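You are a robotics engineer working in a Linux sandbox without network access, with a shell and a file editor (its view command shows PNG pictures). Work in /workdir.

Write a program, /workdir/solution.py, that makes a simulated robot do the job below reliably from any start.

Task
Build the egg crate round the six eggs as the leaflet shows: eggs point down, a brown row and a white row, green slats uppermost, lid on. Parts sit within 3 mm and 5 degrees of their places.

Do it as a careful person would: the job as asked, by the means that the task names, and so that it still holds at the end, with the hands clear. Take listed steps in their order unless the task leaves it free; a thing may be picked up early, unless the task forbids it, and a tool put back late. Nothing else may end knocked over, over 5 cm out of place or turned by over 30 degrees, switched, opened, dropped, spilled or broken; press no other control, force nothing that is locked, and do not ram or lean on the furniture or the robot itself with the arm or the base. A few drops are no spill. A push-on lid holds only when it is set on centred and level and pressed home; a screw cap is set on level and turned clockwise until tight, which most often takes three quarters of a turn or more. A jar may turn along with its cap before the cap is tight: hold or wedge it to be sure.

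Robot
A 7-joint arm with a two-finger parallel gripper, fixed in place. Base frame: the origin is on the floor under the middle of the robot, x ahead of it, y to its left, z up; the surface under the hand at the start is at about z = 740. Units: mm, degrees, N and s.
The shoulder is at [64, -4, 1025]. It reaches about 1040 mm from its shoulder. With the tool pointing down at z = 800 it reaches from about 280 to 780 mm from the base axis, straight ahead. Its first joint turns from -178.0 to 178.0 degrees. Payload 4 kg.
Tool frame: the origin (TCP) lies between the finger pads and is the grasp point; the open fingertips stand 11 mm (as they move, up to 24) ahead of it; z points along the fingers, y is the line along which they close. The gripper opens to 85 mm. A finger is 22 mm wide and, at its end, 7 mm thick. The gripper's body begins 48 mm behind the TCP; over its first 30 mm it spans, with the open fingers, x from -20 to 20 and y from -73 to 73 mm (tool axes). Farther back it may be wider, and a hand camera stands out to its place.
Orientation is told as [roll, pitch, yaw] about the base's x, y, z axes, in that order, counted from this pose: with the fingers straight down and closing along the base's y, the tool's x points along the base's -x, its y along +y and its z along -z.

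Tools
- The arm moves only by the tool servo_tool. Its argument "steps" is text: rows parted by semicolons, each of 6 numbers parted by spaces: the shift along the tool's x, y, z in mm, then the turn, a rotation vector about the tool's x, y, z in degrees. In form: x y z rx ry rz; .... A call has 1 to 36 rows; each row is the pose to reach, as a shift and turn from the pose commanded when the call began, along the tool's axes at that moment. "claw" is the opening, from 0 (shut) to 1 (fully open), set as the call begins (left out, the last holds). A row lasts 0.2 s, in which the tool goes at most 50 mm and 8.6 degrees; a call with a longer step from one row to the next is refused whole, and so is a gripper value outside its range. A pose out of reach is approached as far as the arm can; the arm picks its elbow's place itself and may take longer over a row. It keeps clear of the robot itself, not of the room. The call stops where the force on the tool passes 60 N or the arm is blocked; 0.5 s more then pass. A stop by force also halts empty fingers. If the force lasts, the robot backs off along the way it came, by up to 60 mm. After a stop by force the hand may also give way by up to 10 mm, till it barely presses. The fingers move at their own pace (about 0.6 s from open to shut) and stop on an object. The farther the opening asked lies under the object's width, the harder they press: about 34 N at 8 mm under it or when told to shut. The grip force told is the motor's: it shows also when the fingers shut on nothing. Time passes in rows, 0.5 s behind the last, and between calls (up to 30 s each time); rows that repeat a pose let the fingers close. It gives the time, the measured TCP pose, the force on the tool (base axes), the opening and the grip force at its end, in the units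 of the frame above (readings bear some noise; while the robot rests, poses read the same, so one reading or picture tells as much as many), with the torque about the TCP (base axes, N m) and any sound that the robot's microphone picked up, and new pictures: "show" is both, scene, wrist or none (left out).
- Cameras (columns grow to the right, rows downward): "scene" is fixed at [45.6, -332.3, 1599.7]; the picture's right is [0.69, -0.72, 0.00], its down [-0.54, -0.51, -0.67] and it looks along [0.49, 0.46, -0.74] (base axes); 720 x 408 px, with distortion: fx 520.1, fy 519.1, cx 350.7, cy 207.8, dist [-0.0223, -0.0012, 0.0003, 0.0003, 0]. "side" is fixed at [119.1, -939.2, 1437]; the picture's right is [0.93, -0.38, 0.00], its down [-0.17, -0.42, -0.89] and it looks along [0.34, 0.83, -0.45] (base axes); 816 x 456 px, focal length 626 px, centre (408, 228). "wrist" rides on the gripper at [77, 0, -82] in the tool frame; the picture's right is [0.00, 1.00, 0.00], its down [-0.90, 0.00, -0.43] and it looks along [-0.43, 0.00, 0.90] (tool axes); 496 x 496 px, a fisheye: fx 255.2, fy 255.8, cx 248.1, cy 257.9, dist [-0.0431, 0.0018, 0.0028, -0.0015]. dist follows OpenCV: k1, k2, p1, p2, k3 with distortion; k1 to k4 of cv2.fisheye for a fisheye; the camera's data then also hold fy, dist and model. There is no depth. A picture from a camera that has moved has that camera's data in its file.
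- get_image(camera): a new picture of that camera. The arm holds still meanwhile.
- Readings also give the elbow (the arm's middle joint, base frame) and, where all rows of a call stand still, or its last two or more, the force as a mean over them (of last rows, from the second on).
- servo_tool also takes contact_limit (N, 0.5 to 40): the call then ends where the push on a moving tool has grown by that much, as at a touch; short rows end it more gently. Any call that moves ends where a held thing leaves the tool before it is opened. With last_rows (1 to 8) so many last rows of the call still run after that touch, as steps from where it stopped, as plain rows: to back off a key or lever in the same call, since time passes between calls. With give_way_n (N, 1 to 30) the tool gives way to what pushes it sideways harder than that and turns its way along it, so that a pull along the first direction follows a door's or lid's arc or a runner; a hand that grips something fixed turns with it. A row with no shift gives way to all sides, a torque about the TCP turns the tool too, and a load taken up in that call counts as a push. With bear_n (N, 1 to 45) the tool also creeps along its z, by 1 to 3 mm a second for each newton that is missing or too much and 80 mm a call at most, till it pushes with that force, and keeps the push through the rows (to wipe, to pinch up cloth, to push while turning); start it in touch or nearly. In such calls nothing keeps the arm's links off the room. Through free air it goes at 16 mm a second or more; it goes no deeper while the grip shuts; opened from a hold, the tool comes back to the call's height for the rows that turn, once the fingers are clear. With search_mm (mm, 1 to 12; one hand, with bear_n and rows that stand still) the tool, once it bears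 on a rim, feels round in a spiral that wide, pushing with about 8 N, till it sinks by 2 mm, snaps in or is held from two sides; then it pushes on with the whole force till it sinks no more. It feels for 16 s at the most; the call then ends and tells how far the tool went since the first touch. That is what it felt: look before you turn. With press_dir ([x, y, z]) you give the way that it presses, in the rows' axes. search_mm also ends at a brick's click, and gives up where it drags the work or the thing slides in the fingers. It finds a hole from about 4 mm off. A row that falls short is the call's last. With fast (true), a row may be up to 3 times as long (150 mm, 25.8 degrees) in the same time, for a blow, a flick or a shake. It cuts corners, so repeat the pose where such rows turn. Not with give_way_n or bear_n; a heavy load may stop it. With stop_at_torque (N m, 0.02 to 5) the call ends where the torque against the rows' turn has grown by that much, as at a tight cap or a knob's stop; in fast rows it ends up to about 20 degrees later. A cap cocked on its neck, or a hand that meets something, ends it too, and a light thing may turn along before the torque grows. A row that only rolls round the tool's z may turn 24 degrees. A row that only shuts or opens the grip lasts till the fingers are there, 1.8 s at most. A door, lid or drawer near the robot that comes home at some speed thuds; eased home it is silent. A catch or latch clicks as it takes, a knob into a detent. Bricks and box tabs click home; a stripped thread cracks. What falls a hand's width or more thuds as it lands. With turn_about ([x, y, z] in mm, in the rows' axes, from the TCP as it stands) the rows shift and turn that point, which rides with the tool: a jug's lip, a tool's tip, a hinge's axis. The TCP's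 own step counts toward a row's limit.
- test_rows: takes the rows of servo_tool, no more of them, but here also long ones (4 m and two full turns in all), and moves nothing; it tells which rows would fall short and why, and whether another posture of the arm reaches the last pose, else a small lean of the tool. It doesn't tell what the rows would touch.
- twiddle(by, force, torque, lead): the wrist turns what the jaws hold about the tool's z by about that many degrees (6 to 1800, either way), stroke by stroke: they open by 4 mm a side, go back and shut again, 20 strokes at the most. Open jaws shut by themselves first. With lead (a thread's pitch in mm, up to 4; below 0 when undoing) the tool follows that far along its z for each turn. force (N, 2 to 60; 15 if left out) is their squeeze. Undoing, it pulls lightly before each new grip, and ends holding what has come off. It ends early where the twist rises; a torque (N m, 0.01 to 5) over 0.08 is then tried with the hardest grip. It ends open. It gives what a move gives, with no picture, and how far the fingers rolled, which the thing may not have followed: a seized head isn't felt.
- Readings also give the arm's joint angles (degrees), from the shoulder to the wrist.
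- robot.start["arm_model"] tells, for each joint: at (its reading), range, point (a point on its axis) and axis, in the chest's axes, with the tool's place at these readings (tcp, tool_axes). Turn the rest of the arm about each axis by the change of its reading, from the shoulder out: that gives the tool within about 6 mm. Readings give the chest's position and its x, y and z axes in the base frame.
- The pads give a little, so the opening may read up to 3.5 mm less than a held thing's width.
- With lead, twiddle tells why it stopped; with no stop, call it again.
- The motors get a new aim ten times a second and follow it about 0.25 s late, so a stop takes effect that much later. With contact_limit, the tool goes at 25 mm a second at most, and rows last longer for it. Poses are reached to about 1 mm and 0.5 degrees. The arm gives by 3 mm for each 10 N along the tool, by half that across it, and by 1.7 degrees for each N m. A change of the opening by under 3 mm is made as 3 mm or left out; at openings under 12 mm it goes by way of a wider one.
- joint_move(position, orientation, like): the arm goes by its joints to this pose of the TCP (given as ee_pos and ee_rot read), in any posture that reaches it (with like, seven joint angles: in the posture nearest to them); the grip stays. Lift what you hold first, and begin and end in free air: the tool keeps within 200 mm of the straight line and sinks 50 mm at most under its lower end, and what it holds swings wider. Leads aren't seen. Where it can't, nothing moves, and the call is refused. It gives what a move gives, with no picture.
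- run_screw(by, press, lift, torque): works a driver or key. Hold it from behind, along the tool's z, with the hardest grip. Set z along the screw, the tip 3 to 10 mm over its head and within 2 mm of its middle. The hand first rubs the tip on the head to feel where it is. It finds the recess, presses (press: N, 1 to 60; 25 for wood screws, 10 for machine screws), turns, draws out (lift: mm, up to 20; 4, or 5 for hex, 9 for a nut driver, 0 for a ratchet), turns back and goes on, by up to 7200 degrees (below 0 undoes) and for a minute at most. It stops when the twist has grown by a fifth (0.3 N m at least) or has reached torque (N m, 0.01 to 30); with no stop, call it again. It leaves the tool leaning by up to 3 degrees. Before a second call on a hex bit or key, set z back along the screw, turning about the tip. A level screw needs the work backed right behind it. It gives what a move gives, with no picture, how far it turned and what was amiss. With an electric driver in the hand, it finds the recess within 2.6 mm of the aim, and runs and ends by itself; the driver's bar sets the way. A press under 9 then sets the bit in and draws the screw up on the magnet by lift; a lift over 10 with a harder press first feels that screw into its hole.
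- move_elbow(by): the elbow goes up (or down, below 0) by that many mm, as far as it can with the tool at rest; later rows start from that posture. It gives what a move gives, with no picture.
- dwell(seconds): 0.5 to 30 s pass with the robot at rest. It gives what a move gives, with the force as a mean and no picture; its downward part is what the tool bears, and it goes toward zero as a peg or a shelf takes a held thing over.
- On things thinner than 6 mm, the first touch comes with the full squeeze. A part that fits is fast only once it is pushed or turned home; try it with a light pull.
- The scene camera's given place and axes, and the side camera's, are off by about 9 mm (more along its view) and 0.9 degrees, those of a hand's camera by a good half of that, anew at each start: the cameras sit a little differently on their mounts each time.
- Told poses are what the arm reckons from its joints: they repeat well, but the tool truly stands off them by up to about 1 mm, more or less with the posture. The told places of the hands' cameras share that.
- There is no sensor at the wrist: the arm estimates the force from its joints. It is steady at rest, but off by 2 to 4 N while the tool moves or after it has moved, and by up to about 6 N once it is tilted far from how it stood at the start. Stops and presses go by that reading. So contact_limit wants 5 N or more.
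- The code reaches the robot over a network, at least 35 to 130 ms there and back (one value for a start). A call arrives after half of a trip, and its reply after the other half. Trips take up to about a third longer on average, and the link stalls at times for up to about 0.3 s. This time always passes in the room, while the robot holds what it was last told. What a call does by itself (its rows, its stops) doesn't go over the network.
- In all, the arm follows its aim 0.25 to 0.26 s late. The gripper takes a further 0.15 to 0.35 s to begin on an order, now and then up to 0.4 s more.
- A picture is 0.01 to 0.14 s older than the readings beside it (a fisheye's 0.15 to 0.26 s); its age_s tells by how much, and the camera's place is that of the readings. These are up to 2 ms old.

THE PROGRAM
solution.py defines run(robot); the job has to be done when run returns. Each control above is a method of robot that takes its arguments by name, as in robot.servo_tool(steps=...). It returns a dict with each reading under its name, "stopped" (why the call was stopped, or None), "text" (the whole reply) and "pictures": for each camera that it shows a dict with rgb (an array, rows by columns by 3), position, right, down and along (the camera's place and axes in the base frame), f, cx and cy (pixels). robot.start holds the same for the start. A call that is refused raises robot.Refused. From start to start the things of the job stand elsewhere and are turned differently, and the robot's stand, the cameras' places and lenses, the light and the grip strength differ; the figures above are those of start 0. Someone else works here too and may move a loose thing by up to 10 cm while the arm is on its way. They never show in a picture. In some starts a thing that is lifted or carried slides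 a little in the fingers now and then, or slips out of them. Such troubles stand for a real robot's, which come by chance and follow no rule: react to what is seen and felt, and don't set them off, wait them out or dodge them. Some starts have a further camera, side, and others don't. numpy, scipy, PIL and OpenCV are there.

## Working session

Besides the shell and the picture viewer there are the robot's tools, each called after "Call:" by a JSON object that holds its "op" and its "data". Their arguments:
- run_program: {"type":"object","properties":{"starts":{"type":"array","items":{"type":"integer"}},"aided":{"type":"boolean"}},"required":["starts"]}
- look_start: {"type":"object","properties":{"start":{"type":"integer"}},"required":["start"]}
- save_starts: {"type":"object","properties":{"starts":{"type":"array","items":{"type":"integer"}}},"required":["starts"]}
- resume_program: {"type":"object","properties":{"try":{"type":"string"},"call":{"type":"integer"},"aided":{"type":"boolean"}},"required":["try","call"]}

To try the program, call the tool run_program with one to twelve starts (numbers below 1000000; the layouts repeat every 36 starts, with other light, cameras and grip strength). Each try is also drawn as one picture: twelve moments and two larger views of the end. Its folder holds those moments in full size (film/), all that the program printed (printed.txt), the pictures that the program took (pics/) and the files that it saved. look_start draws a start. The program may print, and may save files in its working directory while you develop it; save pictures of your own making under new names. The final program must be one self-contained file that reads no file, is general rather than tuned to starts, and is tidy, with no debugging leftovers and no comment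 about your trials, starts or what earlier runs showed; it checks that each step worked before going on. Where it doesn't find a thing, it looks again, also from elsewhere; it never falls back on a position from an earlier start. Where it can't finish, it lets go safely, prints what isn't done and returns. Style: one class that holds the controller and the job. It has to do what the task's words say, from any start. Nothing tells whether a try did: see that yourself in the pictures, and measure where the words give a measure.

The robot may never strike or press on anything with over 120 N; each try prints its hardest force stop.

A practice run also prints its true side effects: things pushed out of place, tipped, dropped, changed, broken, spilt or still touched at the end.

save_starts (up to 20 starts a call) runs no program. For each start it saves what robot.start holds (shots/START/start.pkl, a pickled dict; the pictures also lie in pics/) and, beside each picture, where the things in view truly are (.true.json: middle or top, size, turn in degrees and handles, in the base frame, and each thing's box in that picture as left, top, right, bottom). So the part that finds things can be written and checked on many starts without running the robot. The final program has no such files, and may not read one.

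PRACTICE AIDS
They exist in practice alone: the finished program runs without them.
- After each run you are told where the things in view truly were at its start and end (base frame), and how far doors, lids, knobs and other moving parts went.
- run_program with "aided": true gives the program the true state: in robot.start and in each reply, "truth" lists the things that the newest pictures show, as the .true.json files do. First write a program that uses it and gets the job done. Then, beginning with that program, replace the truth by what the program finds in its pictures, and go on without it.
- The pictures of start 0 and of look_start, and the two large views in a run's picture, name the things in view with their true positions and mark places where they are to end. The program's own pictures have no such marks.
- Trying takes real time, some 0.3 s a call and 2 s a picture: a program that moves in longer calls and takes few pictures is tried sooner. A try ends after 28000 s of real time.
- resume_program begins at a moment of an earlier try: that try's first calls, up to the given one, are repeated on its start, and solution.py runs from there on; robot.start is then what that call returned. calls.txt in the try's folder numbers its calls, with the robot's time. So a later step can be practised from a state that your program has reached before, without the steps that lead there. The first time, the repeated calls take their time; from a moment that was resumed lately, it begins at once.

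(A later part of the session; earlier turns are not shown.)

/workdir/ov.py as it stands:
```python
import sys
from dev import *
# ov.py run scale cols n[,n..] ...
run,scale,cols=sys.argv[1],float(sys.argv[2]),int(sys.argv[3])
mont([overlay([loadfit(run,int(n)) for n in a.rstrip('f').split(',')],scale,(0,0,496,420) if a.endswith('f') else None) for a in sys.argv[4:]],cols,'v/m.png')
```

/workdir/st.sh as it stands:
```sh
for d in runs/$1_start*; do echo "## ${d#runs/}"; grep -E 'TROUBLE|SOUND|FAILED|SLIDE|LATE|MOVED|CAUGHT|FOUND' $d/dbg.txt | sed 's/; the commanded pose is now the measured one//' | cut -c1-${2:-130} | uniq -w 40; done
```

Call:
{"op": "run_program", "data": {"starts": [44,45,46,47,51,52,53,54,55,56,57,59], "aided": true}}

```text
start 44: the program ran to its end; ended at 611 s after 365 calls; force stops 0; side effects: none; picture: runs/017_start44/film.png
truly, at the start (base frame, mm): egg crate frame middle [616.0, 228.0, 786.0], turned -83.0 degrees; long slat middle [527.0, 468.0, 763.0], turned -92.0 degrees; short slat middle [465.0, 18.0, 763.0], turned -89.0 degrees; long slat middle [571.0, 466.0, 763.0], turned -92.0 degrees; short slat middle [509.0, 18.0, 763.0], turned -89.0 degrees; long slat middle [615.0, 464.0, 763.0], turned -92.0 degrees; short slat middle [553.0, 19.0, 763.0], turned -89.0 degrees; long slat middle [659.0, 462.0, 763.0], turned -92.0 degrees; short slat middle [597.0, 20.0, 763.0], turned -89.0 degrees; long divider middle [703.0, 460.0, 762.0], turned -92.0 degrees; cross divider middle [641.0, 20.0, 762.0], turned -89.0 degrees; cross divider middle [685.0, 21.0, 762.0], turned -89.0 degrees; brown egg middle [670.0, -110.0, 776.0], turned -88.0 degrees; brown egg middle [746.0, -107.0, 776.0],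 turned -88.0 degrees; brown egg middle [822.0, -104.0, 776.0], turned -88.0 degrees; white egg middle [673.0, -186.0, 776.0], turned -88.0 degrees
truly, at the end (base frame, mm): egg crate frame middle [617.0, 229.0, 786.0], turned -83.0 degrees; long slat middle [677.0, 237.0, 773.0], turned -83.0 degrees; short slat middle [606.0, 317.0, 773.0], turned -173.0 degrees; long slat middle [558.0, 222.0, 773.0], turned -83.0 degrees; short slat middle [628.0, 142.0, 773.0], turned -173.0 degrees; long slat middle [677.0, 236.0, 803.0], turned -83.0 degrees; short slat middle [607.0, 317.0, 803.0], turned -173.0 degrees; long slat middle [558.0, 223.0, 803.0], turned -83.0 degrees; short slat middle [628.0, 142.0, 803.0], turned -173.0 degrees; long divider middle [617.0, 229.0, 760.0], turned -83.0 degrees; cross divider middle [614.0, 257.0, 760.0], turned -173.0 degrees; cross divider middle [621.0, 202.0, 760.0], turned -173.0 degrees; brown egg middle [582.0, 281.0, 776.0], turned 63.0 degrees; brown egg middle [589.0, 226.0, 776.0], turned -118.0 degrees; brown egg middle [596.0, 170.0, 775.0], turned 146.0 degrees; white egg middle [637.0, 288.0, 775.0], turned -10.0 degrees
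The crate is built and its lid is on.

start 45: the program ran to its end; ended at 630 s after 371 calls; force stops 0; side effects: none; picture: runs/017_start45/film.png
truly, at the start (base frame, mm): egg crate frame middle [631.0, 241.0, 786.0], turned -86.0 degrees; long slat middle [503.0, 485.0, 763.0], turned -94.0 degrees; short slat middle [529.0, 48.0, 763.0], turned -89.0 degrees; long slat middle [547.0, 482.0, 763.0], turned -94.0 degrees; short slat middle [573.0, 49.0, 763.0], turned -89.0 degrees; long slat middle [591.0, 479.0, 763.0], turned -94.0 degrees; short slat middle [617.0, 50.0, 763.0], turned -89.0 degrees; long slat middle [635.0, 476.0, 763.0], turned -94.0 degrees; short slat middle [661.0, 50.0, 763.0], turned -89.0 degrees; long divider middle [679.0, 473.0, 762.0], turned -94.0 degrees; cross divider middle [705.0, 51.0, 762.0], turned -89.0 degrees; cross divider middle [749.0, 52.0, 762.0], turned -89.0 degrees; brown egg middle [508.0, -146.0, 776.0], turned -61.0 degrees; brown egg middle [575.0, -109.0, 776.0], turned -61.0 degrees; brown egg middle [641.0, -72.0, 776.0], turned -61.0 degrees; white egg middle [546.0, -213.0, 776.0], turned -61.0 degrees
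truly, at the end (base frame, mm): egg crate frame middle [668.0, 255.0, 786.0], turned -86.0 degrees; long slat middle [728.0, 259.0, 773.0], turned -86.0 degrees; short slat middle [662.0, 343.0, 773.0], turned -176.0 degrees; long slat middle [608.0, 251.0, 773.0], turned -86.0 degrees; short slat middle [675.0, 168.0, 773.0], turned -176.0 degrees; long slat middle [728.0, 259.0, 803.0], turned -86.0 degrees; short slat middle [662.0, 343.0, 803.0], turned -176.0 degrees; long slat middle [608.0, 251.0, 803.0], turned -86.0 degrees; short slat middle [675.0, 168.0, 803.0], turned -176.0 degrees; long divider middle [668.0, 255.0, 760.0], turned -86.0 degrees; cross divider middle [666.0, 283.0, 760.0], turned -176.0 degrees; cross divider middle [671.0, 227.0, 760.0], turned -176.0 degrees; brown egg middle [636.0, 309.0, 775.0], turned 109.0 degrees; brown egg middle [640.0, 253.0, 775.0], turned -101.0 degrees; brown egg middle [644.0, 197.0, 775.0], turned 169.0 degrees; white egg middle [700.0, 201.0, 775.0], turned -71.0 degrees
The crate is built and its lid is on.

start 46: the program ran to its end; ended at 648 s after 368 calls; force stops 0; side effects: none; picture: runs/017_start46/film.png
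truly, at the start (base frame, mm): egg crate frame middle [616.0, 247.0, 786.0], turned -81.0 degrees; long slat middle [506.0, 466.0, 763.0], turned -88.0 degrees; short slat middle [478.0, 28.0, 763.0], turned -98.0 degrees; long slat middle [550.0, 467.0, 763.0], turned -88.0 degrees; short slat middle [522.0, 22.0, 763.0], turned -98.0 degrees; long slat middle [594.0, 469.0, 763.0], turned -88.0 degrees; short slat middle [566.0, 16.0, 763.0], turned -98.0 degrees; long slat middle [638.0, 470.0, 763.0], turned -88.0 degrees; short slat middle [609.0, 10.0, 763.0], turned -98.0 degrees; long divider middle [682.0, 472.0, 762.0], turned -88.0 degrees; cross divider middle [653.0, 4.0, 762.0], turned -98.0 degrees; cross divider middle [696.0, -1.0, 762.0], turned -98.0 degrees; brown egg middle [585.0, -111.0, 776.0], turned -96.0 degrees; brown egg middle [661.0, -119.0, 776.0], turned -96.0 degrees; brown egg middle [736.0, -127.0, 776.0], turned -96.0 degrees; white egg middle [577.0, -186.0, 776.0], turned -96.0 degrees
truly, at the end (base frame, mm): egg crate frame middle [542.0, 246.0, 786.0], turned -79.0 degrees; long slat middle [600.0, 258.0, 773.0], turned -79.0 degrees; short slat middle [526.0, 333.0, 773.0], turned -169.0 degrees; long slat middle [483.0, 235.0, 773.0], turned -79.0 degrees; short slat middle [558.0, 160.0, 773.0], turned -169.0 degrees; long slat middle [601.0, 258.0, 803.0], turned -79.0 degrees; short slat middle [525.0, 332.0, 803.0], turned -169.0 degrees; long slat middle [483.0, 235.0, 803.0], turned -79.0 degrees; short slat middle [559.0, 160.0, 803.0], turned -169.0 degrees; long divider middle [542.0, 246.0, 760.0], turned -79.0 degrees; cross divider middle [537.0, 274.0, 760.0], turned -169.0 degrees; cross divider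 middle [547.0, 219.0, 760.0], turned -169.0 degrees; brown egg middle [514.0, 241.0, 775.0], turned -124.0 degrees; brown egg middle [504.0, 296.0, 775.0], turned 56.0 degrees; brown egg middle [525.0, 186.0, 775.0], turned 146.0 degrees; white egg middle [580.0, 196.0, 776.0], turned -111.0 degrees
The crate is built and its lid is on.

start 47: the program ran to its end; ended at 684 s after 401 calls; force stops 0; side effects: none; picture: runs/017_start47/film.png
truly, at the start (base frame, mm): egg crate frame middle [648.0, 235.0, 786.0], turned -103.0 degrees; long slat middle [543.0, 461.0, 763.0], turned -85.0 degrees; short slat middle [540.0, 45.0, 763.0], turned -90.0 degrees; long slat middle [586.0, 465.0, 763.0], turned -85.0 degrees; short slat middle [584.0, 45.0, 763.0], turned -90.0 degrees; long slat middle [630.0, 469.0, 763.0], turned -85.0 degrees; short slat middle [628.0, 45.0, 763.0], turned -90.0 degrees; long slat middle [674.0, 473.0, 763.0], turned -85.0 degrees; short slat middle [672.0, 45.0, 763.0], turned -90.0 degrees; long divider middle [718.0, 477.0, 762.0], turned -85.0 degrees; cross divider middle [716.0, 45.0, 762.0], turned -90.0 degrees; cross divider middle [760.0, 45.0, 762.0], turned -90.0 degrees; brown egg middle [445.0, -126.0, 776.0], turned -68.0 degrees; brown egg middle [515.0, -98.0, 776.0], turned -68.0 degrees; brown egg middle [586.0, -70.0, 776.0], turned -68.0 degrees; white egg middle [473.0, -197.0, 776.0], turned -68.0 degrees
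truly, at the end (base frame, mm): egg crate frame middle [648.0, 238.0, 786.0], turned -102.0 degrees; long slat middle [707.0, 225.0, 773.0], turned -102.0 degrees; short slat middle [667.0, 324.0, 773.0], turned 168.0 degrees; long slat middle [590.0, 251.0, 773.0], turned -102.0 degrees; short slat middle [629.0, 153.0, 773.0], turned 168.0 degrees; long slat middle [707.0, 226.0, 803.0], turned -102.0 degrees; short slat middle [667.0, 324.0, 803.0], turned 168.0 degrees; long slat middle [590.0, 251.0, 803.0], turned -102.0 degrees; short slat middle [629.0, 153.0, 803.0], turned 168.0 degrees; long divider middle [649.0, 238.0, 760.0], turned -102.0 degrees; cross divider middle [654.0, 265.0, 760.0], turned 168.0 degrees; cross divider middle [643.0, 211.0, 760.0], turned 168.0 degrees; brown egg middle [633.0, 299.0, 775.0], turned 63.0 degrees; brown egg middle [621.0, 244.0, 775.0], turned -117.0 degrees; brown egg middle [609.0, 189.0, 775.0], turned 153.0 degrees; white egg middle [688.0, 287.0, 775.0], turned 3.0 degrees
The long plain slat: it does not go down.
The lid: the fingers missed it.

start 51: the program ran to its end; ended at 622 s after 369 calls; force stops 0; side effects: none; picture: runs/017_start51/film.png
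truly, at the start (base frame, mm): egg crate frame middle [658.0, 253.0, 786.0], turned -100.0 degrees; long slat middle [521.0, 469.0, 763.0], turned -85.0 degrees; short slat middle [529.0, 45.0, 763.0], turned -85.0 degrees; long slat middle [564.0, 473.0, 763.0], turned -85.0 degrees; short slat middle [573.0, 48.0, 763.0], turned -85.0 degrees; long slat middle [608.0, 477.0, 763.0], turned -85.0 degrees; short slat middle [617.0, 52.0, 763.0], turned -85.0 degrees; long slat middle [652.0, 481.0, 763.0], turned -85.0 degrees; short slat middle [660.0, 55.0, 763.0], turned -85.0 degrees; long divider middle [696.0, 485.0, 762.0], turned -85.0 degrees; cross divider middle [704.0, 59.0, 762.0], turned -85.0 degrees; cross divider middle [748.0, 62.0, 762.0], turned -85.0 degrees; brown egg middle [632.0, -101.0, 776.0], turned -78.0 degrees; brown egg middle [706.0, -86.0, 776.0], turned -78.0 degrees; brown egg middle [780.0, -70.0, 776.0], turned -78.0 degrees; white egg middle [647.0, -175.0, 776.0], turned -78.0 degrees
truly, at the end (base frame, mm): egg crate frame middle [659.0, 254.0, 786.0], turned -101.0 degrees; long slat middle [718.0, 243.0, 773.0], turned -101.0 degrees; short slat middle [676.0, 341.0, 773.0], turned 169.0 degrees; long slat middle [600.0, 266.0, 773.0], turned -101.0 degrees; short slat middle [642.0, 168.0, 773.0], turned 169.0 degrees; long slat middle [718.0, 243.0, 803.0], turned -101.0 degrees; short slat middle [676.0, 341.0, 803.0], turned 169.0 degrees; long slat middle [600.0, 266.0, 803.0], turned -101.0 degrees; short slat middle [643.0, 168.0, 803.0], turned 169.0 degrees; long divider middle [659.0, 254.0, 760.0], turned -101.0 degrees; cross divider middle [665.0, 282.0, 760.0], turned 169.0 degrees; cross divider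 middle [654.0, 227.0, 760.0], turned 169.0 degrees; brown egg middle [642.0, 315.0, 775.0], turned 63.0 degrees; brown egg middle [632.0, 260.0, 776.0], turned -127.0 degrees; brown egg middle [620.0, 205.0, 775.0], turned 143.0 degrees; white egg middle [697.0, 304.0, 775.0], turned -26.0 degrees
The crate is built and its lid is on.

start 52: the program ran to its end; ended at 135 s after 57 calls; force stops 0; side effects: none; picture: runs/017_start52/film.png
truly, at the start (base frame, mm): egg crate frame middle [672.0, 224.0, 786.0], turned -87.0 degrees; long slat middle [568.0, 450.0, 763.0], turned -86.0 degrees; short slat middle [514.0, 19.0, 763.0], turned -85.0 degrees; long slat middle [612.0, 453.0, 763.0], turned -86.0 degrees; short slat middle [558.0, 23.0, 763.0], turned -85.0 degrees; long slat middle [656.0, 457.0, 763.0], turned -86.0 degrees; short slat middle [602.0, 27.0, 763.0], turned -85.0 degrees; long slat middle [700.0, 460.0, 763.0], turned -86.0 degrees; short slat middle [646.0, 31.0, 763.0], turned -85.0 degrees; long divider middle [744.0, 463.0, 762.0], turned -86.0 degrees; cross divider middle [689.0, 34.0, 762.0], turned -85.0 degrees; cross divider middle [733.0, 38.0, 762.0], turned -85.0 degrees; brown egg middle [467.0, -136.0, 776.0], turned -78.0 degrees; brown egg middle [542.0, -120.0, 776.0], turned -78.0 degrees; brown egg middle [616.0, -105.0, 776.0], turned -78.0 degrees; white egg middle [482.0, -210.0, 776.0], turned -78.0 degrees
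truly, at the end (base frame, mm): egg crate frame middle [672.0, 224.0, 786.0], turned -87.0 degrees; long slat middle [568.0, 450.0, 763.0], turned -86.0 degrees; short slat middle [514.0, 19.0, 763.0], turned -85.0 degrees; long slat middle [612.0, 454.0, 763.0], turned -86.0 degrees; short slat middle [558.0, 23.0, 763.0], turned -85.0 degrees; long slat middle [656.0, 457.0, 763.0], turned -86.0 degrees; short slat middle [602.0, 27.0, 763.0], turned -85.0 degrees; long slat middle [700.0, 460.0, 763.0], turned -86.0 degrees; short slat middle [646.0, 31.0, 763.0], turned -85.0 degrees; long divider middle [373.0, 301.0, 742.0], turned -89.0 degrees; cross divider middle [689.0, 34.0, 762.0], turned -85.0 degrees; cross divider middle [733.0, 38.0, 762.0], turned -85.0 degrees; brown egg middle [467.0, -136.0, 776.0], turned -78.0 degrees; brown egg middle [542.0, -120.0, 776.0], turned -78.0 degrees; brown egg middle [616.0, -105.0, 776.0], turned -78.0 degrees; white egg middle [482.0, -210.0, 776.0], turned -78.0 degrees
The long divider: it is not where it stood.

start 53: the program ran to its end; ended at 666 s after 386 calls; force stops 0; side effects: none; picture: runs/017_start53/film.png
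truly, at the start (base frame, mm): egg crate frame middle [622.0, 238.0, 786.0], turned -75.0 degrees; long slat middle [604.0, 462.0, 763.0], turned -87.0 degrees; short slat middle [540.0, 45.0, 763.0], turned -90.0 degrees; long slat middle [648.0, 465.0, 763.0], turned -87.0 degrees; short slat middle [584.0, 45.0, 763.0], turned -90.0 degrees; long slat middle [692.0, 467.0, 763.0], turned -87.0 degrees; short slat middle [628.0, 45.0, 763.0], turned -90.0 degrees; long slat middle [736.0, 469.0, 763.0], turned -87.0 degrees; short slat middle [672.0, 45.0, 763.0], turned -90.0 degrees; long divider middle [780.0, 471.0, 762.0], turned -87.0 degrees; cross divider middle [716.0, 45.0, 762.0], turned -90.0 degrees; cross divider middle [760.0, 45.0, 762.0], turned -90.0 degrees; brown egg middle [479.0, -69.0, 776.0], turned -109.0 degrees; brown egg middle [551.0, -94.0, 776.0], turned -109.0 degrees; brown egg middle [623.0, -119.0, 776.0], turned -109.0 degrees; white egg middle [455.0, -141.0, 776.0], turned -109.0 degrees
truly, at the end (base frame, mm): egg crate frame middle [622.0, 239.0, 786.0], turned -75.0 degrees; long slat middle [680.0, 255.0, 773.0], turned -75.0 degrees; short slat middle [599.0, 324.0, 773.0], turned -165.0 degrees; long slat middle [564.0, 223.0, 773.0], turned -75.0 degrees; short slat middle [645.0, 154.0, 773.0], turned -165.0 degrees; long slat middle [680.0, 256.0, 803.0], turned -75.0 degrees; short slat middle [599.0, 324.0, 803.0], turned -165.0 degrees; long slat middle [565.0, 224.0, 803.0], turned -75.0 degrees; short slat middle [646.0, 154.0, 803.0], turned -165.0 degrees; long divider middle [623.0, 239.0, 760.0], turned -75.0 degrees; cross divider middle [615.0, 266.0, 760.0], turned -165.0 degrees; cross divider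 middle [630.0, 212.0, 760.0], turned -164.0 degrees; brown egg middle [595.0, 232.0, 775.0], turned -124.0 degrees; brown egg middle [581.0, 286.0, 775.0], turned 57.0 degrees; brown egg middle [610.0, 178.0, 775.0], turned 148.0 degrees; white egg middle [635.0, 301.0, 775.0], turned -29.0 degrees
The crate is built and its lid is on.

start 54: the program ran to its end; ended at 613 s after 362 calls; force stops 0; side effects: none; picture: runs/017_start54/film.png
truly, at the start (base frame, mm): egg crate frame middle [625.0, 229.0, 786.0], turned -95.0 degrees; long slat middle [442.0, 456.0, 763.0], turned -92.0 degrees; short slat middle [540.0, 45.0, 763.0], turned -90.0 degrees; long slat middle [486.0, 454.0, 763.0], turned -92.0 degrees; short slat middle [584.0, 45.0, 763.0], turned -90.0 degrees; long slat middle [530.0, 453.0, 763.0], turned -92.0 degrees; short slat middle [628.0, 45.0, 763.0], turned -90.0 degrees; long slat middle [574.0, 452.0, 763.0], turned -92.0 degrees; short slat middle [672.0, 45.0, 763.0], turned -90.0 degrees; long divider middle [618.0, 450.0, 762.0], turned -92.0 degrees; cross divider middle [716.0, 45.0, 762.0], turned -90.0 degrees; cross divider middle [760.0, 45.0, 762.0], turned -90.0 degrees; brown egg middle [507.0, -103.0, 776.0], turned -81.0 degrees; brown egg middle [582.0, -91.0, 776.0], turned -81.0 degrees; brown egg middle [657.0, -78.0, 776.0], turned -81.0 degrees; white egg middle [519.0, -178.0, 776.0], turned -81.0 degrees
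truly, at the end (base frame, mm): egg crate frame middle [624.0, 231.0, 786.0], turned -95.0 degrees; long slat middle [683.0, 225.0, 773.0], turned -95.0 degrees; short slat middle [632.0, 318.0, 773.0], turned 175.0 degrees; long slat middle [564.0, 237.0, 773.0], turned -95.0 degrees; short slat middle [616.0, 143.0, 773.0], turned 175.0 degrees; long slat middle [684.0, 226.0, 803.0], turned -95.0 degrees; short slat middle [632.0, 319.0, 803.0], turned 175.0 degrees; long slat middle [564.0, 237.0, 803.0], turned -96.0 degrees; short slat middle [616.0, 144.0, 803.0], turned 175.0 degrees; long divider middle [624.0, 231.0, 760.0], turned -96.0 degrees; cross divider middle [627.0, 259.0, 760.0], turned 174.0 degrees; cross divider middle [620.0, 203.0, 760.0], turned 175.0 degrees; brown egg middle [596.0, 234.0, 775.0], turned -110.0 degrees; brown egg middle [600.0, 290.0, 775.0], turned 66.0 degrees; brown egg middle [590.0, 177.0, 775.0], turned 148.0 degrees; white egg middle [657.0, 284.0, 775.0], turned -20.0 degrees
The crate is built and its lid is on.

start 55: the program ran to its end; ended at 367 s after 191 calls; force stops 0; side effects: none; picture: runs/017_start55/film.png
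truly, at the start (base frame, mm): egg crate frame middle [684.0, 232.0, 786.0], turned -85.0 degrees; long slat middle [541.0, 464.0, 763.0], turned -93.0 degrees; short slat middle [522.0, 44.0, 763.0], turned -90.0 degrees; long slat middle [585.0, 462.0, 763.0], turned -93.0 degrees; short slat middle [566.0, 44.0, 763.0], turned -90.0 degrees; long slat middle [629.0, 460.0, 763.0], turned -93.0 degrees; short slat middle [610.0, 44.0, 763.0], turned -90.0 degrees; long slat middle [673.0, 458.0, 763.0], turned -93.0 degrees; short slat middle [654.0, 43.0, 763.0], turned -90.0 degrees; long divider middle [717.0, 455.0, 762.0], turned -93.0 degrees; cross divider middle [698.0, 43.0, 762.0], turned -90.0 degrees; cross divider middle [742.0, 43.0, 762.0], turned -90.0 degrees; brown egg middle [619.0, -84.0, 776.0], turned -119.0 degrees; brown egg middle [686.0, -121.0, 776.0], turned -119.0 degrees; brown egg middle [752.0, -158.0, 776.0], turned -119.0 degrees; white egg middle [582.0, -151.0, 776.0], turned -119.0 degrees
truly, at the end (base frame, mm): egg crate frame middle [671.0, 228.0, 786.0], turned -86.0 degrees; long slat middle [541.0, 465.0, 763.0], turned -93.0 degrees; short slat middle [522.0, 45.0, 763.0], turned -91.0 degrees; long slat middle [585.0, 462.0, 763.0], turned -93.0 degrees; short slat middle [566.0, 44.0, 763.0], turned -91.0 degrees; long slat middle [629.0, 460.0, 763.0], turned -93.0 degrees; short slat middle [611.0, 47.0, 763.0], turned -91.0 degrees; long slat middle [673.0, 458.0, 763.0], turned -93.0 degrees; short slat middle [653.0, 43.0, 763.0], turned -91.0 degrees; long divider middle [671.0, 228.0, 760.0], turned -85.0 degrees; cross divider middle [669.0, 256.0, 760.0], turned -175.0 degrees; cross divider middle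 [673.0, 201.0, 760.0], turned -175.0 degrees; brown egg middle [639.0, 282.0, 776.0], turned 28.0 degrees; brown egg middle [643.0, 226.0, 776.0], turned -149.0 degrees; brown egg middle [646.0, 170.0, 776.0], turned 122.0 degrees; white egg middle [1023.0, -18.0, 761.0], turned -133.0 degrees
Looking again: the pictures of the frame do not agree.
The white egg: it has slipped out of the fingers.

start 56: the program ran to its end; ended at 1256 s after 685 calls; force stops 0; side effects: none; picture: runs/017_start56/film.png
truly, at the start (base frame, mm): egg crate frame middle [634.0, 238.0, 786.0], turned -102.0 degrees; long slat middle [569.0, 460.0, 763.0], turned -89.0 degrees; short slat middle [540.0, 45.0, 763.0], turned -90.0 degrees; long slat middle [613.0, 460.0, 763.0], turned -89.0 degrees; short slat middle [584.0, 45.0, 763.0], turned -90.0 degrees; long slat middle [657.0, 461.0, 763.0], turned -89.0 degrees; short slat middle [628.0, 45.0, 763.0], turned -90.0 degrees; long slat middle [701.0, 462.0, 763.0], turned -89.0 degrees; short slat middle [672.0, 45.0, 763.0], turned -90.0 degrees; long divider middle [745.0, 462.0, 762.0], turned -89.0 degrees; cross divider middle [716.0, 45.0, 762.0], turned -90.0 degrees; cross divider middle [760.0, 45.0, 762.0], turned -90.0 degrees; brown egg middle [540.0, -76.0, 776.0], turned -109.0 degrees; brown egg middle [611.0, -101.0, 776.0], turned -109.0 degrees; brown egg middle [683.0, -127.0, 776.0], turned -109.0 degrees; white egg middle [514.0, -148.0, 776.0], turned -109.0 degrees
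truly, at the end (base frame, mm): egg crate frame middle [633.0, 254.0, 786.0], turned -103.0 degrees; long slat middle [718.0, 236.0, 766.0], turned -83.0 degrees; short slat middle [652.0, 340.0, 773.0], turned 167.0 degrees; long slat middle [574.0, 267.0, 773.0], turned -103.0 degrees; short slat middle [613.0, 167.0, 773.0], turned 167.0 degrees; long slat middle [691.0, 240.0, 789.0], turned -103.0 degrees; short slat middle [653.0, 339.0, 803.0], turned 167.0 degrees; long slat middle [574.0, 267.0, 803.0], turned -103.0 degrees; short slat middle [613.0, 168.0, 803.0], turned 167.0 degrees; long divider middle [633.0, 253.0, 760.0], turned -103.0 degrees; cross divider middle [639.0, 281.0, 760.0], turned 167.0 degrees; cross divider middle [627.0, 226.0, 760.0], turned 167.0 degrees; brown egg middle [605.0, 260.0, 775.0], turned -148.0 degrees; brown egg middle [618.0, 314.0, 775.0], turned 32.0 degrees; brown egg middle [593.0, 205.0, 775.0], turned 122.0 degrees; white egg middle [672.0, 302.0, 775.0], turned -58.0 degrees
The long plain slat: it does not go down.
The long plain slat: it does not go down.
The long green slat: it does not go in.
The long green slat: it does not go in.
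The long green slat: it does not go in.
The long green slat: it does not go in.
The long green slat: it does not go in.
The long green slat: it does not go down.
The long green slat: it does not go down.
The lid: the arm fell short.
The crate is built and its lid is on.

start 57: the program ran to its end; ended at 670 s after 383 calls; force stops 0; side effects: none; picture: runs/017_start57/film.png
truly, at the start (base frame, mm): egg crate frame middle [679.0, 241.0, 786.0], turned -78.0 degrees; long slat middle [487.0, 478.0, 763.0], turned -94.0 degrees; short slat middle [547.0, 41.0, 763.0], turned -87.0 degrees; long slat middle [531.0, 475.0, 763.0], turned -94.0 degrees; short slat middle [591.0, 43.0, 763.0], turned -87.0 degrees; long slat middle [575.0, 472.0, 763.0], turned -94.0 degrees; short slat middle [635.0, 45.0, 763.0], turned -87.0 degrees; long slat middle [619.0, 469.0, 763.0], turned -94.0 degrees; short slat middle [679.0, 47.0, 763.0], turned -87.0 degrees; long divider middle [663.0, 466.0, 762.0], turned -94.0 degrees; cross divider middle [723.0, 49.0, 762.0], turned -87.0 degrees; cross divider middle [767.0, 51.0, 762.0], turned -87.0 degrees; brown egg middle [561.0, -67.0, 776.0], turned -96.0 degrees; brown egg middle [636.0, -76.0, 776.0], turned -96.0 degrees; brown egg middle [712.0, -84.0, 776.0], turned -96.0 degrees; white egg middle [552.0, -143.0, 776.0], turned -96.0 degrees
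truly, at the end (base frame, mm): egg crate frame middle [659.0, 238.0, 786.0], turned -78.0 degrees; long slat middle [718.0, 251.0, 773.0], turned -78.0 degrees; short slat middle [640.0, 324.0, 773.0], turned -168.0 degrees; long slat middle [600.0, 226.0, 773.0], turned -78.0 degrees; short slat middle [678.0, 152.0, 773.0], turned -168.0 degrees; long slat middle [718.0, 252.0, 803.0], turned -78.0 degrees; short slat middle [641.0, 325.0, 803.0], turned -168.0 degrees; long slat middle [600.0, 226.0, 803.0], turned -78.0 degrees; short slat middle [677.0, 153.0, 803.0], turned -168.0 degrees; long divider middle [659.0, 238.0, 760.0], turned -78.0 degrees; cross divider middle [653.0, 266.0, 760.0], turned -168.0 degrees; cross divider middle [665.0, 211.0, 760.0], turned -168.0 degrees; brown egg middle [620.0, 287.0, 775.0], turned 57.0 degrees; brown egg middle [631.0, 233.0, 775.0], turned -123.0 degrees; brown egg middle [643.0, 178.0, 775.0], turned 147.0 degrees; white egg middle [675.0, 299.0, 776.0], turned -24.0 degrees
The crate is built and its lid is on.

start 59: the program ran to its end; ended at 675 s after 372 calls; force stops 0; side effects: none; picture: runs/017_start59/film.png
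truly, at the start (base frame, mm): egg crate frame middle [615.0, 228.0, 786.0], turned -95.0 degrees; long slat middle [543.0, 477.0, 763.0], turned -88.0 degrees; short slat middle [535.0, 42.0, 763.0], turned -89.0 degrees; long slat middle [587.0, 478.0, 763.0], turned -88.0 degrees; short slat middle [579.0, 43.0, 763.0], turned -89.0 degrees; long slat middle [631.0, 479.0, 763.0], turned -88.0 degrees; short slat middle [623.0, 44.0, 763.0], turned -89.0 degrees; long slat middle [675.0, 481.0, 763.0], turned -88.0 degrees; short slat middle [667.0, 45.0, 763.0], turned -89.0 degrees; long divider middle [719.0, 482.0, 762.0], turned -88.0 degrees; cross divider middle [711.0, 46.0, 762.0], turned -89.0 degrees; cross divider middle [755.0, 46.0, 762.0], turned -89.0 degrees; brown egg middle [541.0, -176.0, 776.0], turned -54.0 degrees; brown egg middle [603.0, -131.0, 776.0], turned -54.0 degrees; brown egg middle [664.0, -86.0, 776.0], turned -54.0 degrees; white egg middle [586.0, -237.0, 776.0], turned -54.0 degrees
truly, at the end (base frame, mm): egg crate frame middle [617.0, 230.0, 786.0], turned -95.0 degrees; long slat middle [677.0, 225.0, 773.0], turned -95.0 degrees; short slat middle [626.0, 317.0, 773.0], turned 175.0 degrees; long slat middle [557.0, 236.0, 773.0], turned -96.0 degrees; short slat middle [609.0, 142.0, 773.0], turned 175.0 degrees; long slat middle [677.0, 224.0, 803.0], turned -95.0 degrees; short slat middle [626.0, 317.0, 803.0], turned 174.0 degrees; long slat middle [558.0, 236.0, 803.0], turned -95.0 degrees; short slat middle [609.0, 142.0, 803.0], turned 174.0 degrees; long divider middle [617.0, 229.0, 760.0], turned -95.0 degrees; cross divider middle [620.0, 258.0, 760.0], turned 175.0 degrees; cross divider middle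 [615.0, 202.0, 760.0], turned 174.0 degrees; brown egg middle [594.0, 288.0, 775.0], turned 100.0 degrees; brown egg middle [589.0, 232.0, 775.0], turned -80.0 degrees; brown egg middle [582.0, 176.0, 775.0], turned 167.0 degrees; white egg middle [650.0, 283.0, 775.0], turned 10.0 degrees
The crate is built and its lid is on.
```

```bash
cd /workdir && sh st.sh 017
```

```text
## 017_start44
## 017_start45
SLIDE frame [-35.18  -8.96]
## 017_start46
## 017_start47
CAUGHT long plain slat 49.3
CAUGHT long plain slat 48.88
CAUGHT long plain slat 48.28
TROUBLE long plain slat it does not go down 396.4 [704.6, 218.3, 844.1]
SLIDE lid (np.float64(-40.0), 10) [619.32 712.34 738.19] -169.34 20.0
TROUBLE lid the fingers missed it 673.6 [571.1, 711.0, 773.7]
FAILED 'it is not to be seen'
## 017_start51
SLIDE lid (np.float64(-80.0), 10) [604.36 713.66 737.44] 178.57 25.0
## 017_start52
TROUBLE long divider it is not where it stood 119.9 [359.9, 294.1, 804.7]
FAILED 'it is not to be seen'
## 017_start53
SLIDE long rack [-37.95  -1.95]
## 017_start54
## 017_start55
TROUBLE survey the pictures of the frame do not agree
SLIDE frame [-13.08  -2.89]
TROUBLE white egg it has slipped out of the fingers 354.0 [635.7, 59.0, 888.3]
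FAILED 'it is not to be seen'
## 017_start56
CAUGHT long plain slat 48.05
CAUGHT long plain slat 47.72
CAUGHT long plain slat 47.43
TROUBLE long plain slat it does not go down 391.7 [690.9, 220.5, 843.4]
CAUGHT long plain slat 49.32
CAUGHT long plain slat 48.79
CAUGHT long plain slat 48.68
TROUBLE long plain slat it does not go down 459.2 [690.4, 222.4, 844.6]
LATE [ 2.97  0.41  0.49 -0.25  0.02  0.36] time_s: 465.1 | ee_pos: [360.0, 297.7, 798.5] | ee_rot: [0.2, 14.7, -90.6] | ft_force: 
LATE [ 2.74  1.14  0.61 -0.02  0.02  0.01] time_s: 473.1 | ee_pos: [361.2, 300.5, 801.2] | ee_rot: [0.1, 14.7, -90.6] | ft_force: 
CAUGHT long plain slat 27.05
TROUBLE long green slat it does not go in 660.6 [689.4, 222.0, 853.3]
CAUGHT long green slat 9.35
CAUGHT long green slat 9.16
CAUGHT long green slat 8.98
TROUBLE long green slat it does not go down 985.3 [688.2, 233.8, 834.8]
CAUGHT long green slat 9.94
CAUGHT long green slat 9.65
CAUGHT long green slat 9.55
TROUBLE long green slat it does not go down 1048.0 [688.3, 234.6, 834.6]
LATE [ 2.39  1.03 -4.91 -0.3   0.43 -0.28] time_s: 1198.2 | ee_pos: [630.5, 244.3, 874.9] | ee_rot: [0.4, 25.7, -102.5] | ft_force
TROUBLE lid the arm fell short 1201.3 [630.7, 244.1, 875.0]
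LATE [ 1.59  0.62 -5.07 -0.22  0.53  0.1 ] time_s: 1235.5 | ee_pos: [631.3, 248.4, 874.9] | ee_rot: [0.2, 15.4, -102.7] | ft_force
## 017_start57
SLIDE frame [-22.23  -5.41]
SLIDE lid (np.float64(-160.0), 10) [664.63 684.81 738.98] 166.2 25.0
MOVED lid 10.44 [507.52 692.34 738.5 ] 629.6
## 017_start59
SLIDE lid (np.float64(-60.0), 10) [635.69 690.59 738.54] -179.46 20.0
```

```bash
cd /workdir && awk '/===== long plain slat/{c++} c==1' runs/017_start56/dbg.txt | cut -c1-230 | head -60
```

```text
===== long plain slat 342.8
GRIP long plain slat (15, 0, 0)
move [567.85 454.34 825.98] -89 err [-0.35  0.45 -0.01 -0.06 -0.14  0.33] st 639 t 351.8
  fit 109 view 61 long rack [ 0.89 -1.66 -0.02 -0.    0.   -0.01] share 0.80/912
  fit 110 view 61 long plain slat [ 0.04  0.1  -0.   -0.01 -0.   -0.03] share 0.63/171
move [566.33 453.41 800.99] -89 err [ 0.03  0.47  0.62 -0.03 -0.12  0.18] st 634 t 353.2
gripped long plain slat 5.9 21.8 [-0.03  0.69  0.09  0.01 -0.1  -0.08]
move [566.28 453.44 831.03] -89 err [-0.25  1.12 -0.03  0.05 -0.1  -0.04] st 639 t 358.6
  TRUTH long slat off [0.44 1.72 0.05] tilt 0 w 5.9 t 358.6
  fit 111 view 62 long plain slat [0.56 0.32 0.01 0.14 0.01 0.06] share 0.69/128
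move [690.31 220.64 877.95] -102 err [ 0.05  0.27  0.27 -0.03  0.02 -0.27] st 648 t 362.3
  TRUTH long slat off [-0.02  0.9   0.33] tilt 0 w 5.9 t 362.3
  fit 112 view 63 frame [-0.44 -0.06 -0.19 -0.02 -0.03  0.17] share 0.81/255
  fit 113 view 63 long plain slat [-0.37  0.   -0.   -0.03  0.    0.12] share 0.57/128
move [690.3  220.98 863.51] -102 err [-0.13  0.45 -0.24 -0.03  0.02 -0.23] st 645 t 363.7
  TRUTH long slat off [0.36 0.83 0.34] tilt 0 w 5.9 t 363.7
  fit 114 view 64 frame [ 0.33  0.5   0.21 -0.01 -0.01 -0.08] share 0.81/226
  fit 115 view 64 long plain slat [-0.16  0.05 -0.   -0.02  0.01  0.05] share 0.60/128
move [690.62 220.28 859.13] -103 err [ 0.    0.99  0.14 -0.15  0.12  0.09] st 644 t 365.0
work 59.2 at [-0.21  0.13  0.43 -0.    0.11 -0.14] F [0.9, 0.7, 2.1] [-0.05, 0.09, 0.33]
work 55.6 at [-0.06  0.47  0.83  0.09  0.41 -0.06] F [-0.3, -0.1, 3.9] [0.09, 0.01, 0.36]
work 54.7 at [-0.08  0.57  0.47  0.09  0.41 -0.06] F [0.0, 0.4, 4.3] [0.06, 0.03, 0.38]
STOPPED stopped in row 8: the force on the tool changed by as much as was asked; the commanded pose now lies on the row's line, as far along as the tool got [690.3, 219.5, 844.0] [0.0, -0.2, 3.5] 5.9 t 370.6
down [ 0.71 -0.16 48.05 -0.    0.21 -0.14] [0.0, -0.2, 3.5]
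CAUGHT long plain slat 48.05
STOPPED stopped in row 5: the force on the tool changed by as much as was asked; the commanded pose now lies on the row's line, as far along as the tool got [690.7, 220.4, 843.7] [0.7, -0.4, 2.9] 5.9 t 378.1
down [-0.13  0.   47.72 -0.    0.01  0.16] [0.7, -0.4, 2.9]
CAUGHT long plain slat 47.72
STOPPED stopped in row 5: the force on the tool changed by as much as was asked; the commanded pose now lies on the row's line, as far along as the tool got [690.5, 220.4, 843.4] [0.4, -0.9, 3.1] 5.9 t 385.7
down [-0.15 -0.18 47.43 -0.    0.11  0.06] [0.4, -0.9, 3.1]
CAUGHT long plain slat 47.43
TROUBLE long plain slat it does not go down 391.7 [690.9, 220.5, 843.4]
   after long slat [693.0, 226.0, 822.0] -103.0 8
   after short slat [540.0, 45.0, 763.0] -90.0 0
   after long slat [612.0, 460.0, 763.0] -89.0 0
   after short slat [584.0, 45.0, 763.0] -90.0 0
   after long slat [656.0, 460.0, 763.0] -89.0 0
   after short slat [628.0, 45.0, 763.0] -90.0 0
   after long slat [700.0, 461.0, 763.0] -89.0 0
   after short slat [672.0, 45.0, 763.0] -90.0 0
move [690.92 220.46 888.35] -103 err [ 0.67  0.33  0.33  0.05 -0.2  -0.01] st 651 t 393.6
move [359.6  293.82 797.77] -90 err [ 1.07  0.9   0.57  0.03 -0.19  0.3 ] st 375 t 397.6
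set down [-1.29  0.74 -1.8  -0.1  -0.28 -0.32] [1.3, 1.8, 7.9]
move [360.83 295.53 800.93] -91 err [ 1.3   0.25  0.47 -0.08  0.04 -0.05] st 379 t 403.2
move [577.14 410.79 952.8 ] -142 err [ 0.6  -0.31  1.5  -0.32 -0.13 -0.15] st 596 t 408.2
  fit 116 view 65 long rack [-0.3   0.04 -0.03 -0.    0.   -0.07] share 0.87/976
GRIP long plain slat (15, 0, 0)
move [360.7  295.04 802.9 ] -90 err [ 0.85  0.29  0.53  0.13 -0.34  0.15] st 377 t 412.2
  fit 117 view 66 long plain slat [-0.25  0.17  0.02  0.   -0.   -0.21] share 0.64/168
move [360.84 295.38 792.86] -91 err [ 1.07  0.15  0.35 -0.02 -0.19  0.41] st 375 t 413.4
  fit 118 view 67 long plain slat [ 0.25  0.08 -0.05 -0.01 -0.   -0.17] share 0.62/159
move [360.96 295.13 792.84] -91 err [ 1.09 -0.17  0.44  0.01 -0.16  0.15] st 375 t 414.6
gripped long plain slat 5.9 21.5 [ 0.68 -0.23 -0.19  0.04 -0.3   0.19]
move [360.94 295.1  822.8 ] -91 err [ 0.81  0.35  0.12  0.01 -0.24  0.23] st 382 t 419.8
  TRUTH long slat off [0.49 1.68 0.6 ] tilt 0 w 5.9 t 419.8
  fit 119 view 68 long plain slat [ 0.32  0.33 -0.02  0.01 -0.    0.04] share 0.42/127
move [690.86 221.18 878.46] -102 err [ 0.22  0.09  0.12 -0.16 -0.1   0.1 ] st 649 t 423.9
  TRUTH long slat off [0.29 0.64 0.14] tilt 0 w 5.9 t 423.9
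  fit 120 view 69 frame [-0.62 -0.88 -0.15 -0.02 -0.02 -0.12] share 0.81/255
  fit 121 view 69 long plain slat [-0.32  0.04  0.   -0.03  0.01  0.17] share 0.54/127
```

```bash
cd /workdir && grep -E "IN |LEFT" runs/017_start56/dbg.txt | sed -n '17,20p' | cut -c1-600; python3 ov.py 017_start56 2 2 112,113f 114,115f; ls runs/017_start56/pics | tail -5;  ls runs/017_start56/pics | grep scene | head -30
```

```text
LEFT white egg [-0.64 -0.08  1.15  0.   -0.21 -0.  ] 1.0 54
   IN long divider 0.8 0.9 20.1 t0; cross divider -27.0 2.0 20.1 t0; cross divider 28.5 0.9 20.1 t0; brown egg 1.0 -27.7 36.1 t4; brown egg -55.5 -26.8 36.1 t0; brown egg 57.3 -27.6 35.1 t4; white egg -55.4 28.5 35.1 t1
LEFT long plain slat [ 0.02 -1.14  0.51  0.07  0.37  1.09] 0.39 196
   IN long slat -2.5 60.6 63.3 t22; long divider 1.0 1.8 20.3 t0; cross divider -27.8 2.2 20.3 t0; cross divider 28.7 2.2 20.3 t0; brown egg 0.6 -27.0 35.3 t6; brown egg -54.9 -26.8 35.3 t0; brown egg 56.9 -26.1 35.3 t0; white egg -54.9 29.8 35.3 t0
722_wrist.png
724_wrist.json
724_wrist.png
737_wrist.json
737_wrist.png
000_scene.json
000_scene.png
245_scene.json
245_scene.png
281_scene.json
281_scene.png
401_scene.json
401_scene.png
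435_scene.json
435_scene.png
469_scene.json
469_scene.png
503_scene.json
503_scene.png
537_scene.json
537_scene.png
570_scene.json
570_scene.png
603_scene.json
603_scene.png
705_scene.json
705_scene.png
```

View /workdir/v/m.png

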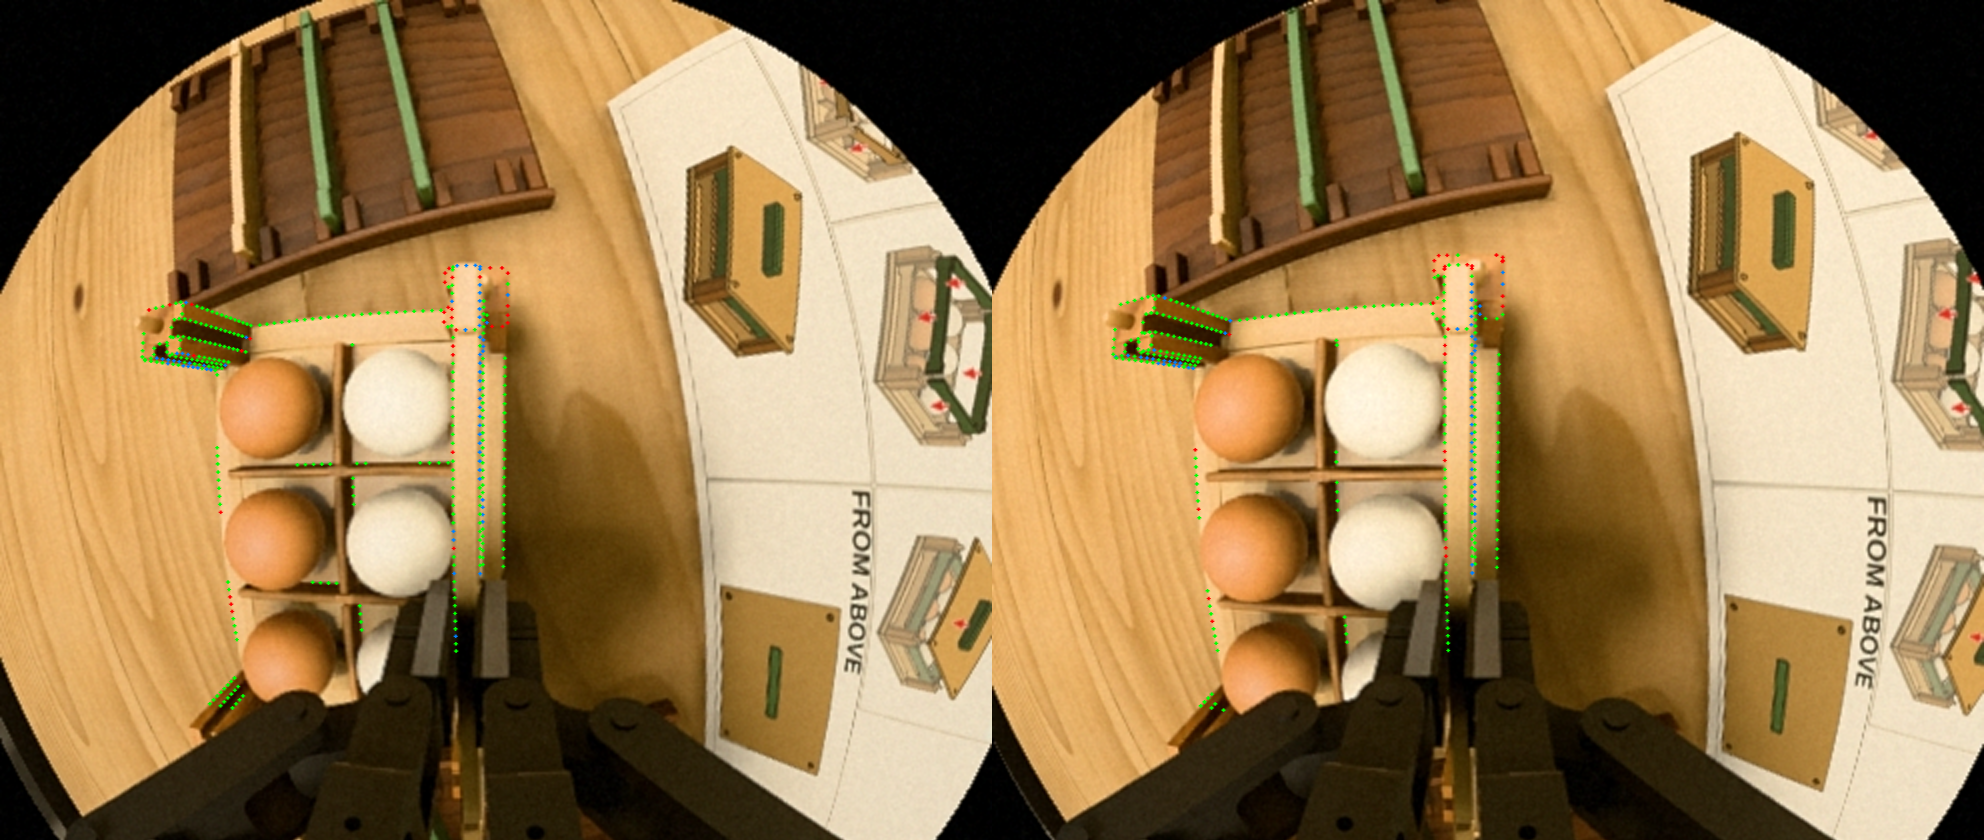

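```bash
cd /workdir && awk '/===== long divider/{c++} c==1' runs/017_start52/dbg.txt | cut -c1-200 | head -24; echo; awk '/===== lid/{c++} c==1' runs/017_start47/dbg.txt | cut -c1-200 | head -32; echo; grep -E "calib|fit.*frame|sweep frame" runs/017_start55/dbg.txt | head -20 | cut -c1-200; for d in runs/013_* runs/017_*; do echo -n "$(grep -c wiggled $d/dbg.txt) "; done
```

```text
===== long divider 93.1
GRIP long divider (35, 4, np.float64(48.0))
move [746.29 399.89 824.09] -86 err [-0.3  -0.32  0.12 -0.05 -0.17 -0.02] st 717 t 99.5
  fit 28 view 16 long rack [-0.67 -0.64  0.63 -0.09 -0.03  0.04] share 0.89/1381
  fit 29 view 16 long divider [-0.05  0.16  0.   -0.   -0.    0.  ] share 0.80/191
move [744.79 400.64 799.61] -86 err [ 0.14 -0.08  0.1   0.02 -0.14  0.01] st 714 t 100.9
gripped long divider 4.1 19.2 [ 0.38  0.1  -0.21  0.04 -0.09 -0.1 ]
move [744.85 400.64 829.71] -86 err [-0.2   0.54 -0.7   0.01 -0.12  0.01] st 716 t 106.0
  TRUTH long divider off [-0.4   0.01 -0.27] tilt 4 w 4.1 t 106.0
  fit 30 view 17 long divider [ 0.26  0.43  0.   -0.01 -0.   -0.1 ] share 0.67/180
move [359.54 238.76 796.47] -90 err [-0.56 -0.14  0.17  0.2   0.07 -0.12] st 307 t 111.3
STOPPED stopped in row 11: the force on the tool changed by as much as was asked; the commanded pose now lies on the row's line, as far along as the tool got [359.9, 238.3, 776.7] [-0.7, 0.1, -2.1] 4.
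set down [0.24 0.12 0.56 0.07 0.29 0.24] [-0.7, 0.1, -2.1]
move [381.54 242.6  801.7 ] -90 err [-0.29  0.76  0.41  0.   -0.1  -0.  ] st 330 t 116.8
GRIP long divider (15, 0, 0)
move [360.14 293.58 804.59] -90 err [ 0.53 -0.24  0.03  0.05  0.01 -0.04] st 377 t 119.9
  fit 31 view 18 long divider [ 1.77  0.89  0.   -0.    0.    2.56] share 0.17/128
TROUBLE long divider it is not where it stood 119.9 [359.9, 294.1, 804.7]
   after long divider [373.0, 301.0, 742.0] -89.0 90
   after cross divider [689.0, 34.0, 762.0] -85.0 0
   after cross divider [733.0, 38.0, 762.0] -85.0 0
move [359.88 294.12 849.66] -90 err [ 0.03  0.12  0.18  0.04  0.01 -0.03] st 389 t 121.9
move [560.18 395.5  956.76] -142 err [ 0.57 -0.83  0.06 -0.07 -0.04  0.18] st 577 t 126.4
  fit 32 view 19 long rack [ 0.33 -0.29 -0.16  0.04 -0.    0.  ] share 0.83/1257

===== lid 648.7
SLIDE lid (np.float64(-40.0), 10) [619.32 712.34 738.19] -169.34 20.0
move [558.95 635.51 817.32] -128 err [ 0.38  0.37  0.16  0.09  0.   -0.08] st 707 t 654.0
  fit 189 view 107 lid [0.32 0.28 0.33 0.04 0.02 0.03] share 0.92/246
  pressed [ 2.66  0.15 -4.87  0.1   0.3  -0.01] [-0.2, 1.5, 6.4]
  dragged [ 3.94  2.31 -4.6  -0.16  0.5   0.13] [3.1, 1.9, 5.7]
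move [521.88 645.38 818.31] -128 err [ 0.36  0.44 -0.61  0.28  0.1  -0.07] st 691 t 662.5
move [515.85 637.8  937.67] -126 err [-0.11 -0.1   0.36 -0.18 -0.01  0.12] st 681 t 664.3
  fit 190 view 108 lid [-2.55  2.11 -0.7   0.02 -0.02 -1.2 ] share 0.88/249
GRIP lid 35 25 0
move [570.66 712.62 823.75] -146 err [-0.87  0.83  0.54 -0.01  0.1  -0.18] st 714 t 666.8
  fit 191 view 109 lid [-0.43  1.96 -0.25  0.   -0.02 -0.03] share 0.97/153
move [571.39 710.79 801.48] -145 err [-0.71  0.18 -0.03 -0.01 -0.02 -0.16] st 712 t 668.0
gripped lid 0.0 15.1 [ 0.03 -0.35 -0.24 -0.25  0.1   0.21]
TROUBLE lid the fingers missed it 673.6 [571.1, 711.0, 773.7]
move [571.1  710.98 818.74] -146 err [ 0.45 -0.4  -0.37  0.01 -0.02 -0.02] st 713 t 675.4
move [589.04 543.48 878.7 ] -126 err [-0.23 -0.16 -0.4   0.01  0.03  0.16] st 670 t 679.4
move [540.53 663.83 873.29] -126 err [ 0.65 -0.   -0.21 -0.21  0.23  0.12] st 675 t 681.6
move [411.2  672.93 878.67] -126 err [ 0.14 -0.28 -0.72 -0.03 -0.11  0.02] st 670 t 683.8
FAILED 'it is not to be seen'

sweep frame [684. 236. 740.] -84.24 0.28
  fit 1 view 4 frame [ 0.07  1.34 -7.84  0.1   0.01 -0.42] share 0.83/904
  fit 2 view 4 frame [ 0.07  1.34  7.14  0.1   0.01 -0.42] share 0.83/904
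  fit 3 view 4 frame [  0.07   1.34 -22.84   0.1    0.02  -0.42] share 0.83/904
  fit 4 view 4 frame [ 0.    0.    0.    0.01 -0.    0.  ] share 0.83/904
sweep frame [685.34 234.07 740.  ] -84.66 0.54
  fit 5 view 5 frame [ 0.17  0.28 -0.44  0.11 -0.07  0.06] share 0.88/875
sweep frame [687.64 233.92 740.  ] -84.6 0.5
  fit 6 view 6 frame [ 0.27 -1.66 -2.23 -0.02  0.24 -0.06] share 0.85/887
sweep frame [684.01 237.49 740.  ] -84.66 0.39
  fit 7 view 7 frame [ 1.33 -0.01  1.22  0.4   0.39 -0.19] share 0.85/689
sweep frame [682.12 236.17 740.  ] -84.85 0.45
  fit 8 view 8 frame [ 0.33  0.35 -2.16 -0.29  0.16  0.03] share 0.92/563
sweep frame [680.5  233.88 740.  ] -84.83 0.54
  fit 9 view 9 frame [ 0.25 -0.52 -1.6  -0.41 -0.03  0.01] share 0.87/798
sweep frame [678.   233.58 740.  ] -84.82 0.44
  fit 10 view 10 frame [-0.16  2.21 -2.71 -0.33 -0.26 -0.07] share 0.82/849
calib [ 0.46  1.84  1.   -0.26 -0.06  0.6   0.93  2.81 -1.3  -0.44] rms [0.38 0.42 0.87 0.44 0.18 0.17]
sweep frame [688. 236. 740.] -84.24 0.35
  fit 11 view 14 frame [-0.15 -1.94  0.02  0.14 -0.03 -0.4 ] share 0.83/919
6 0 5 5 7 5 0 1 4 1 3 4 5 5 3 0 4 2 2 23 7 5 
```

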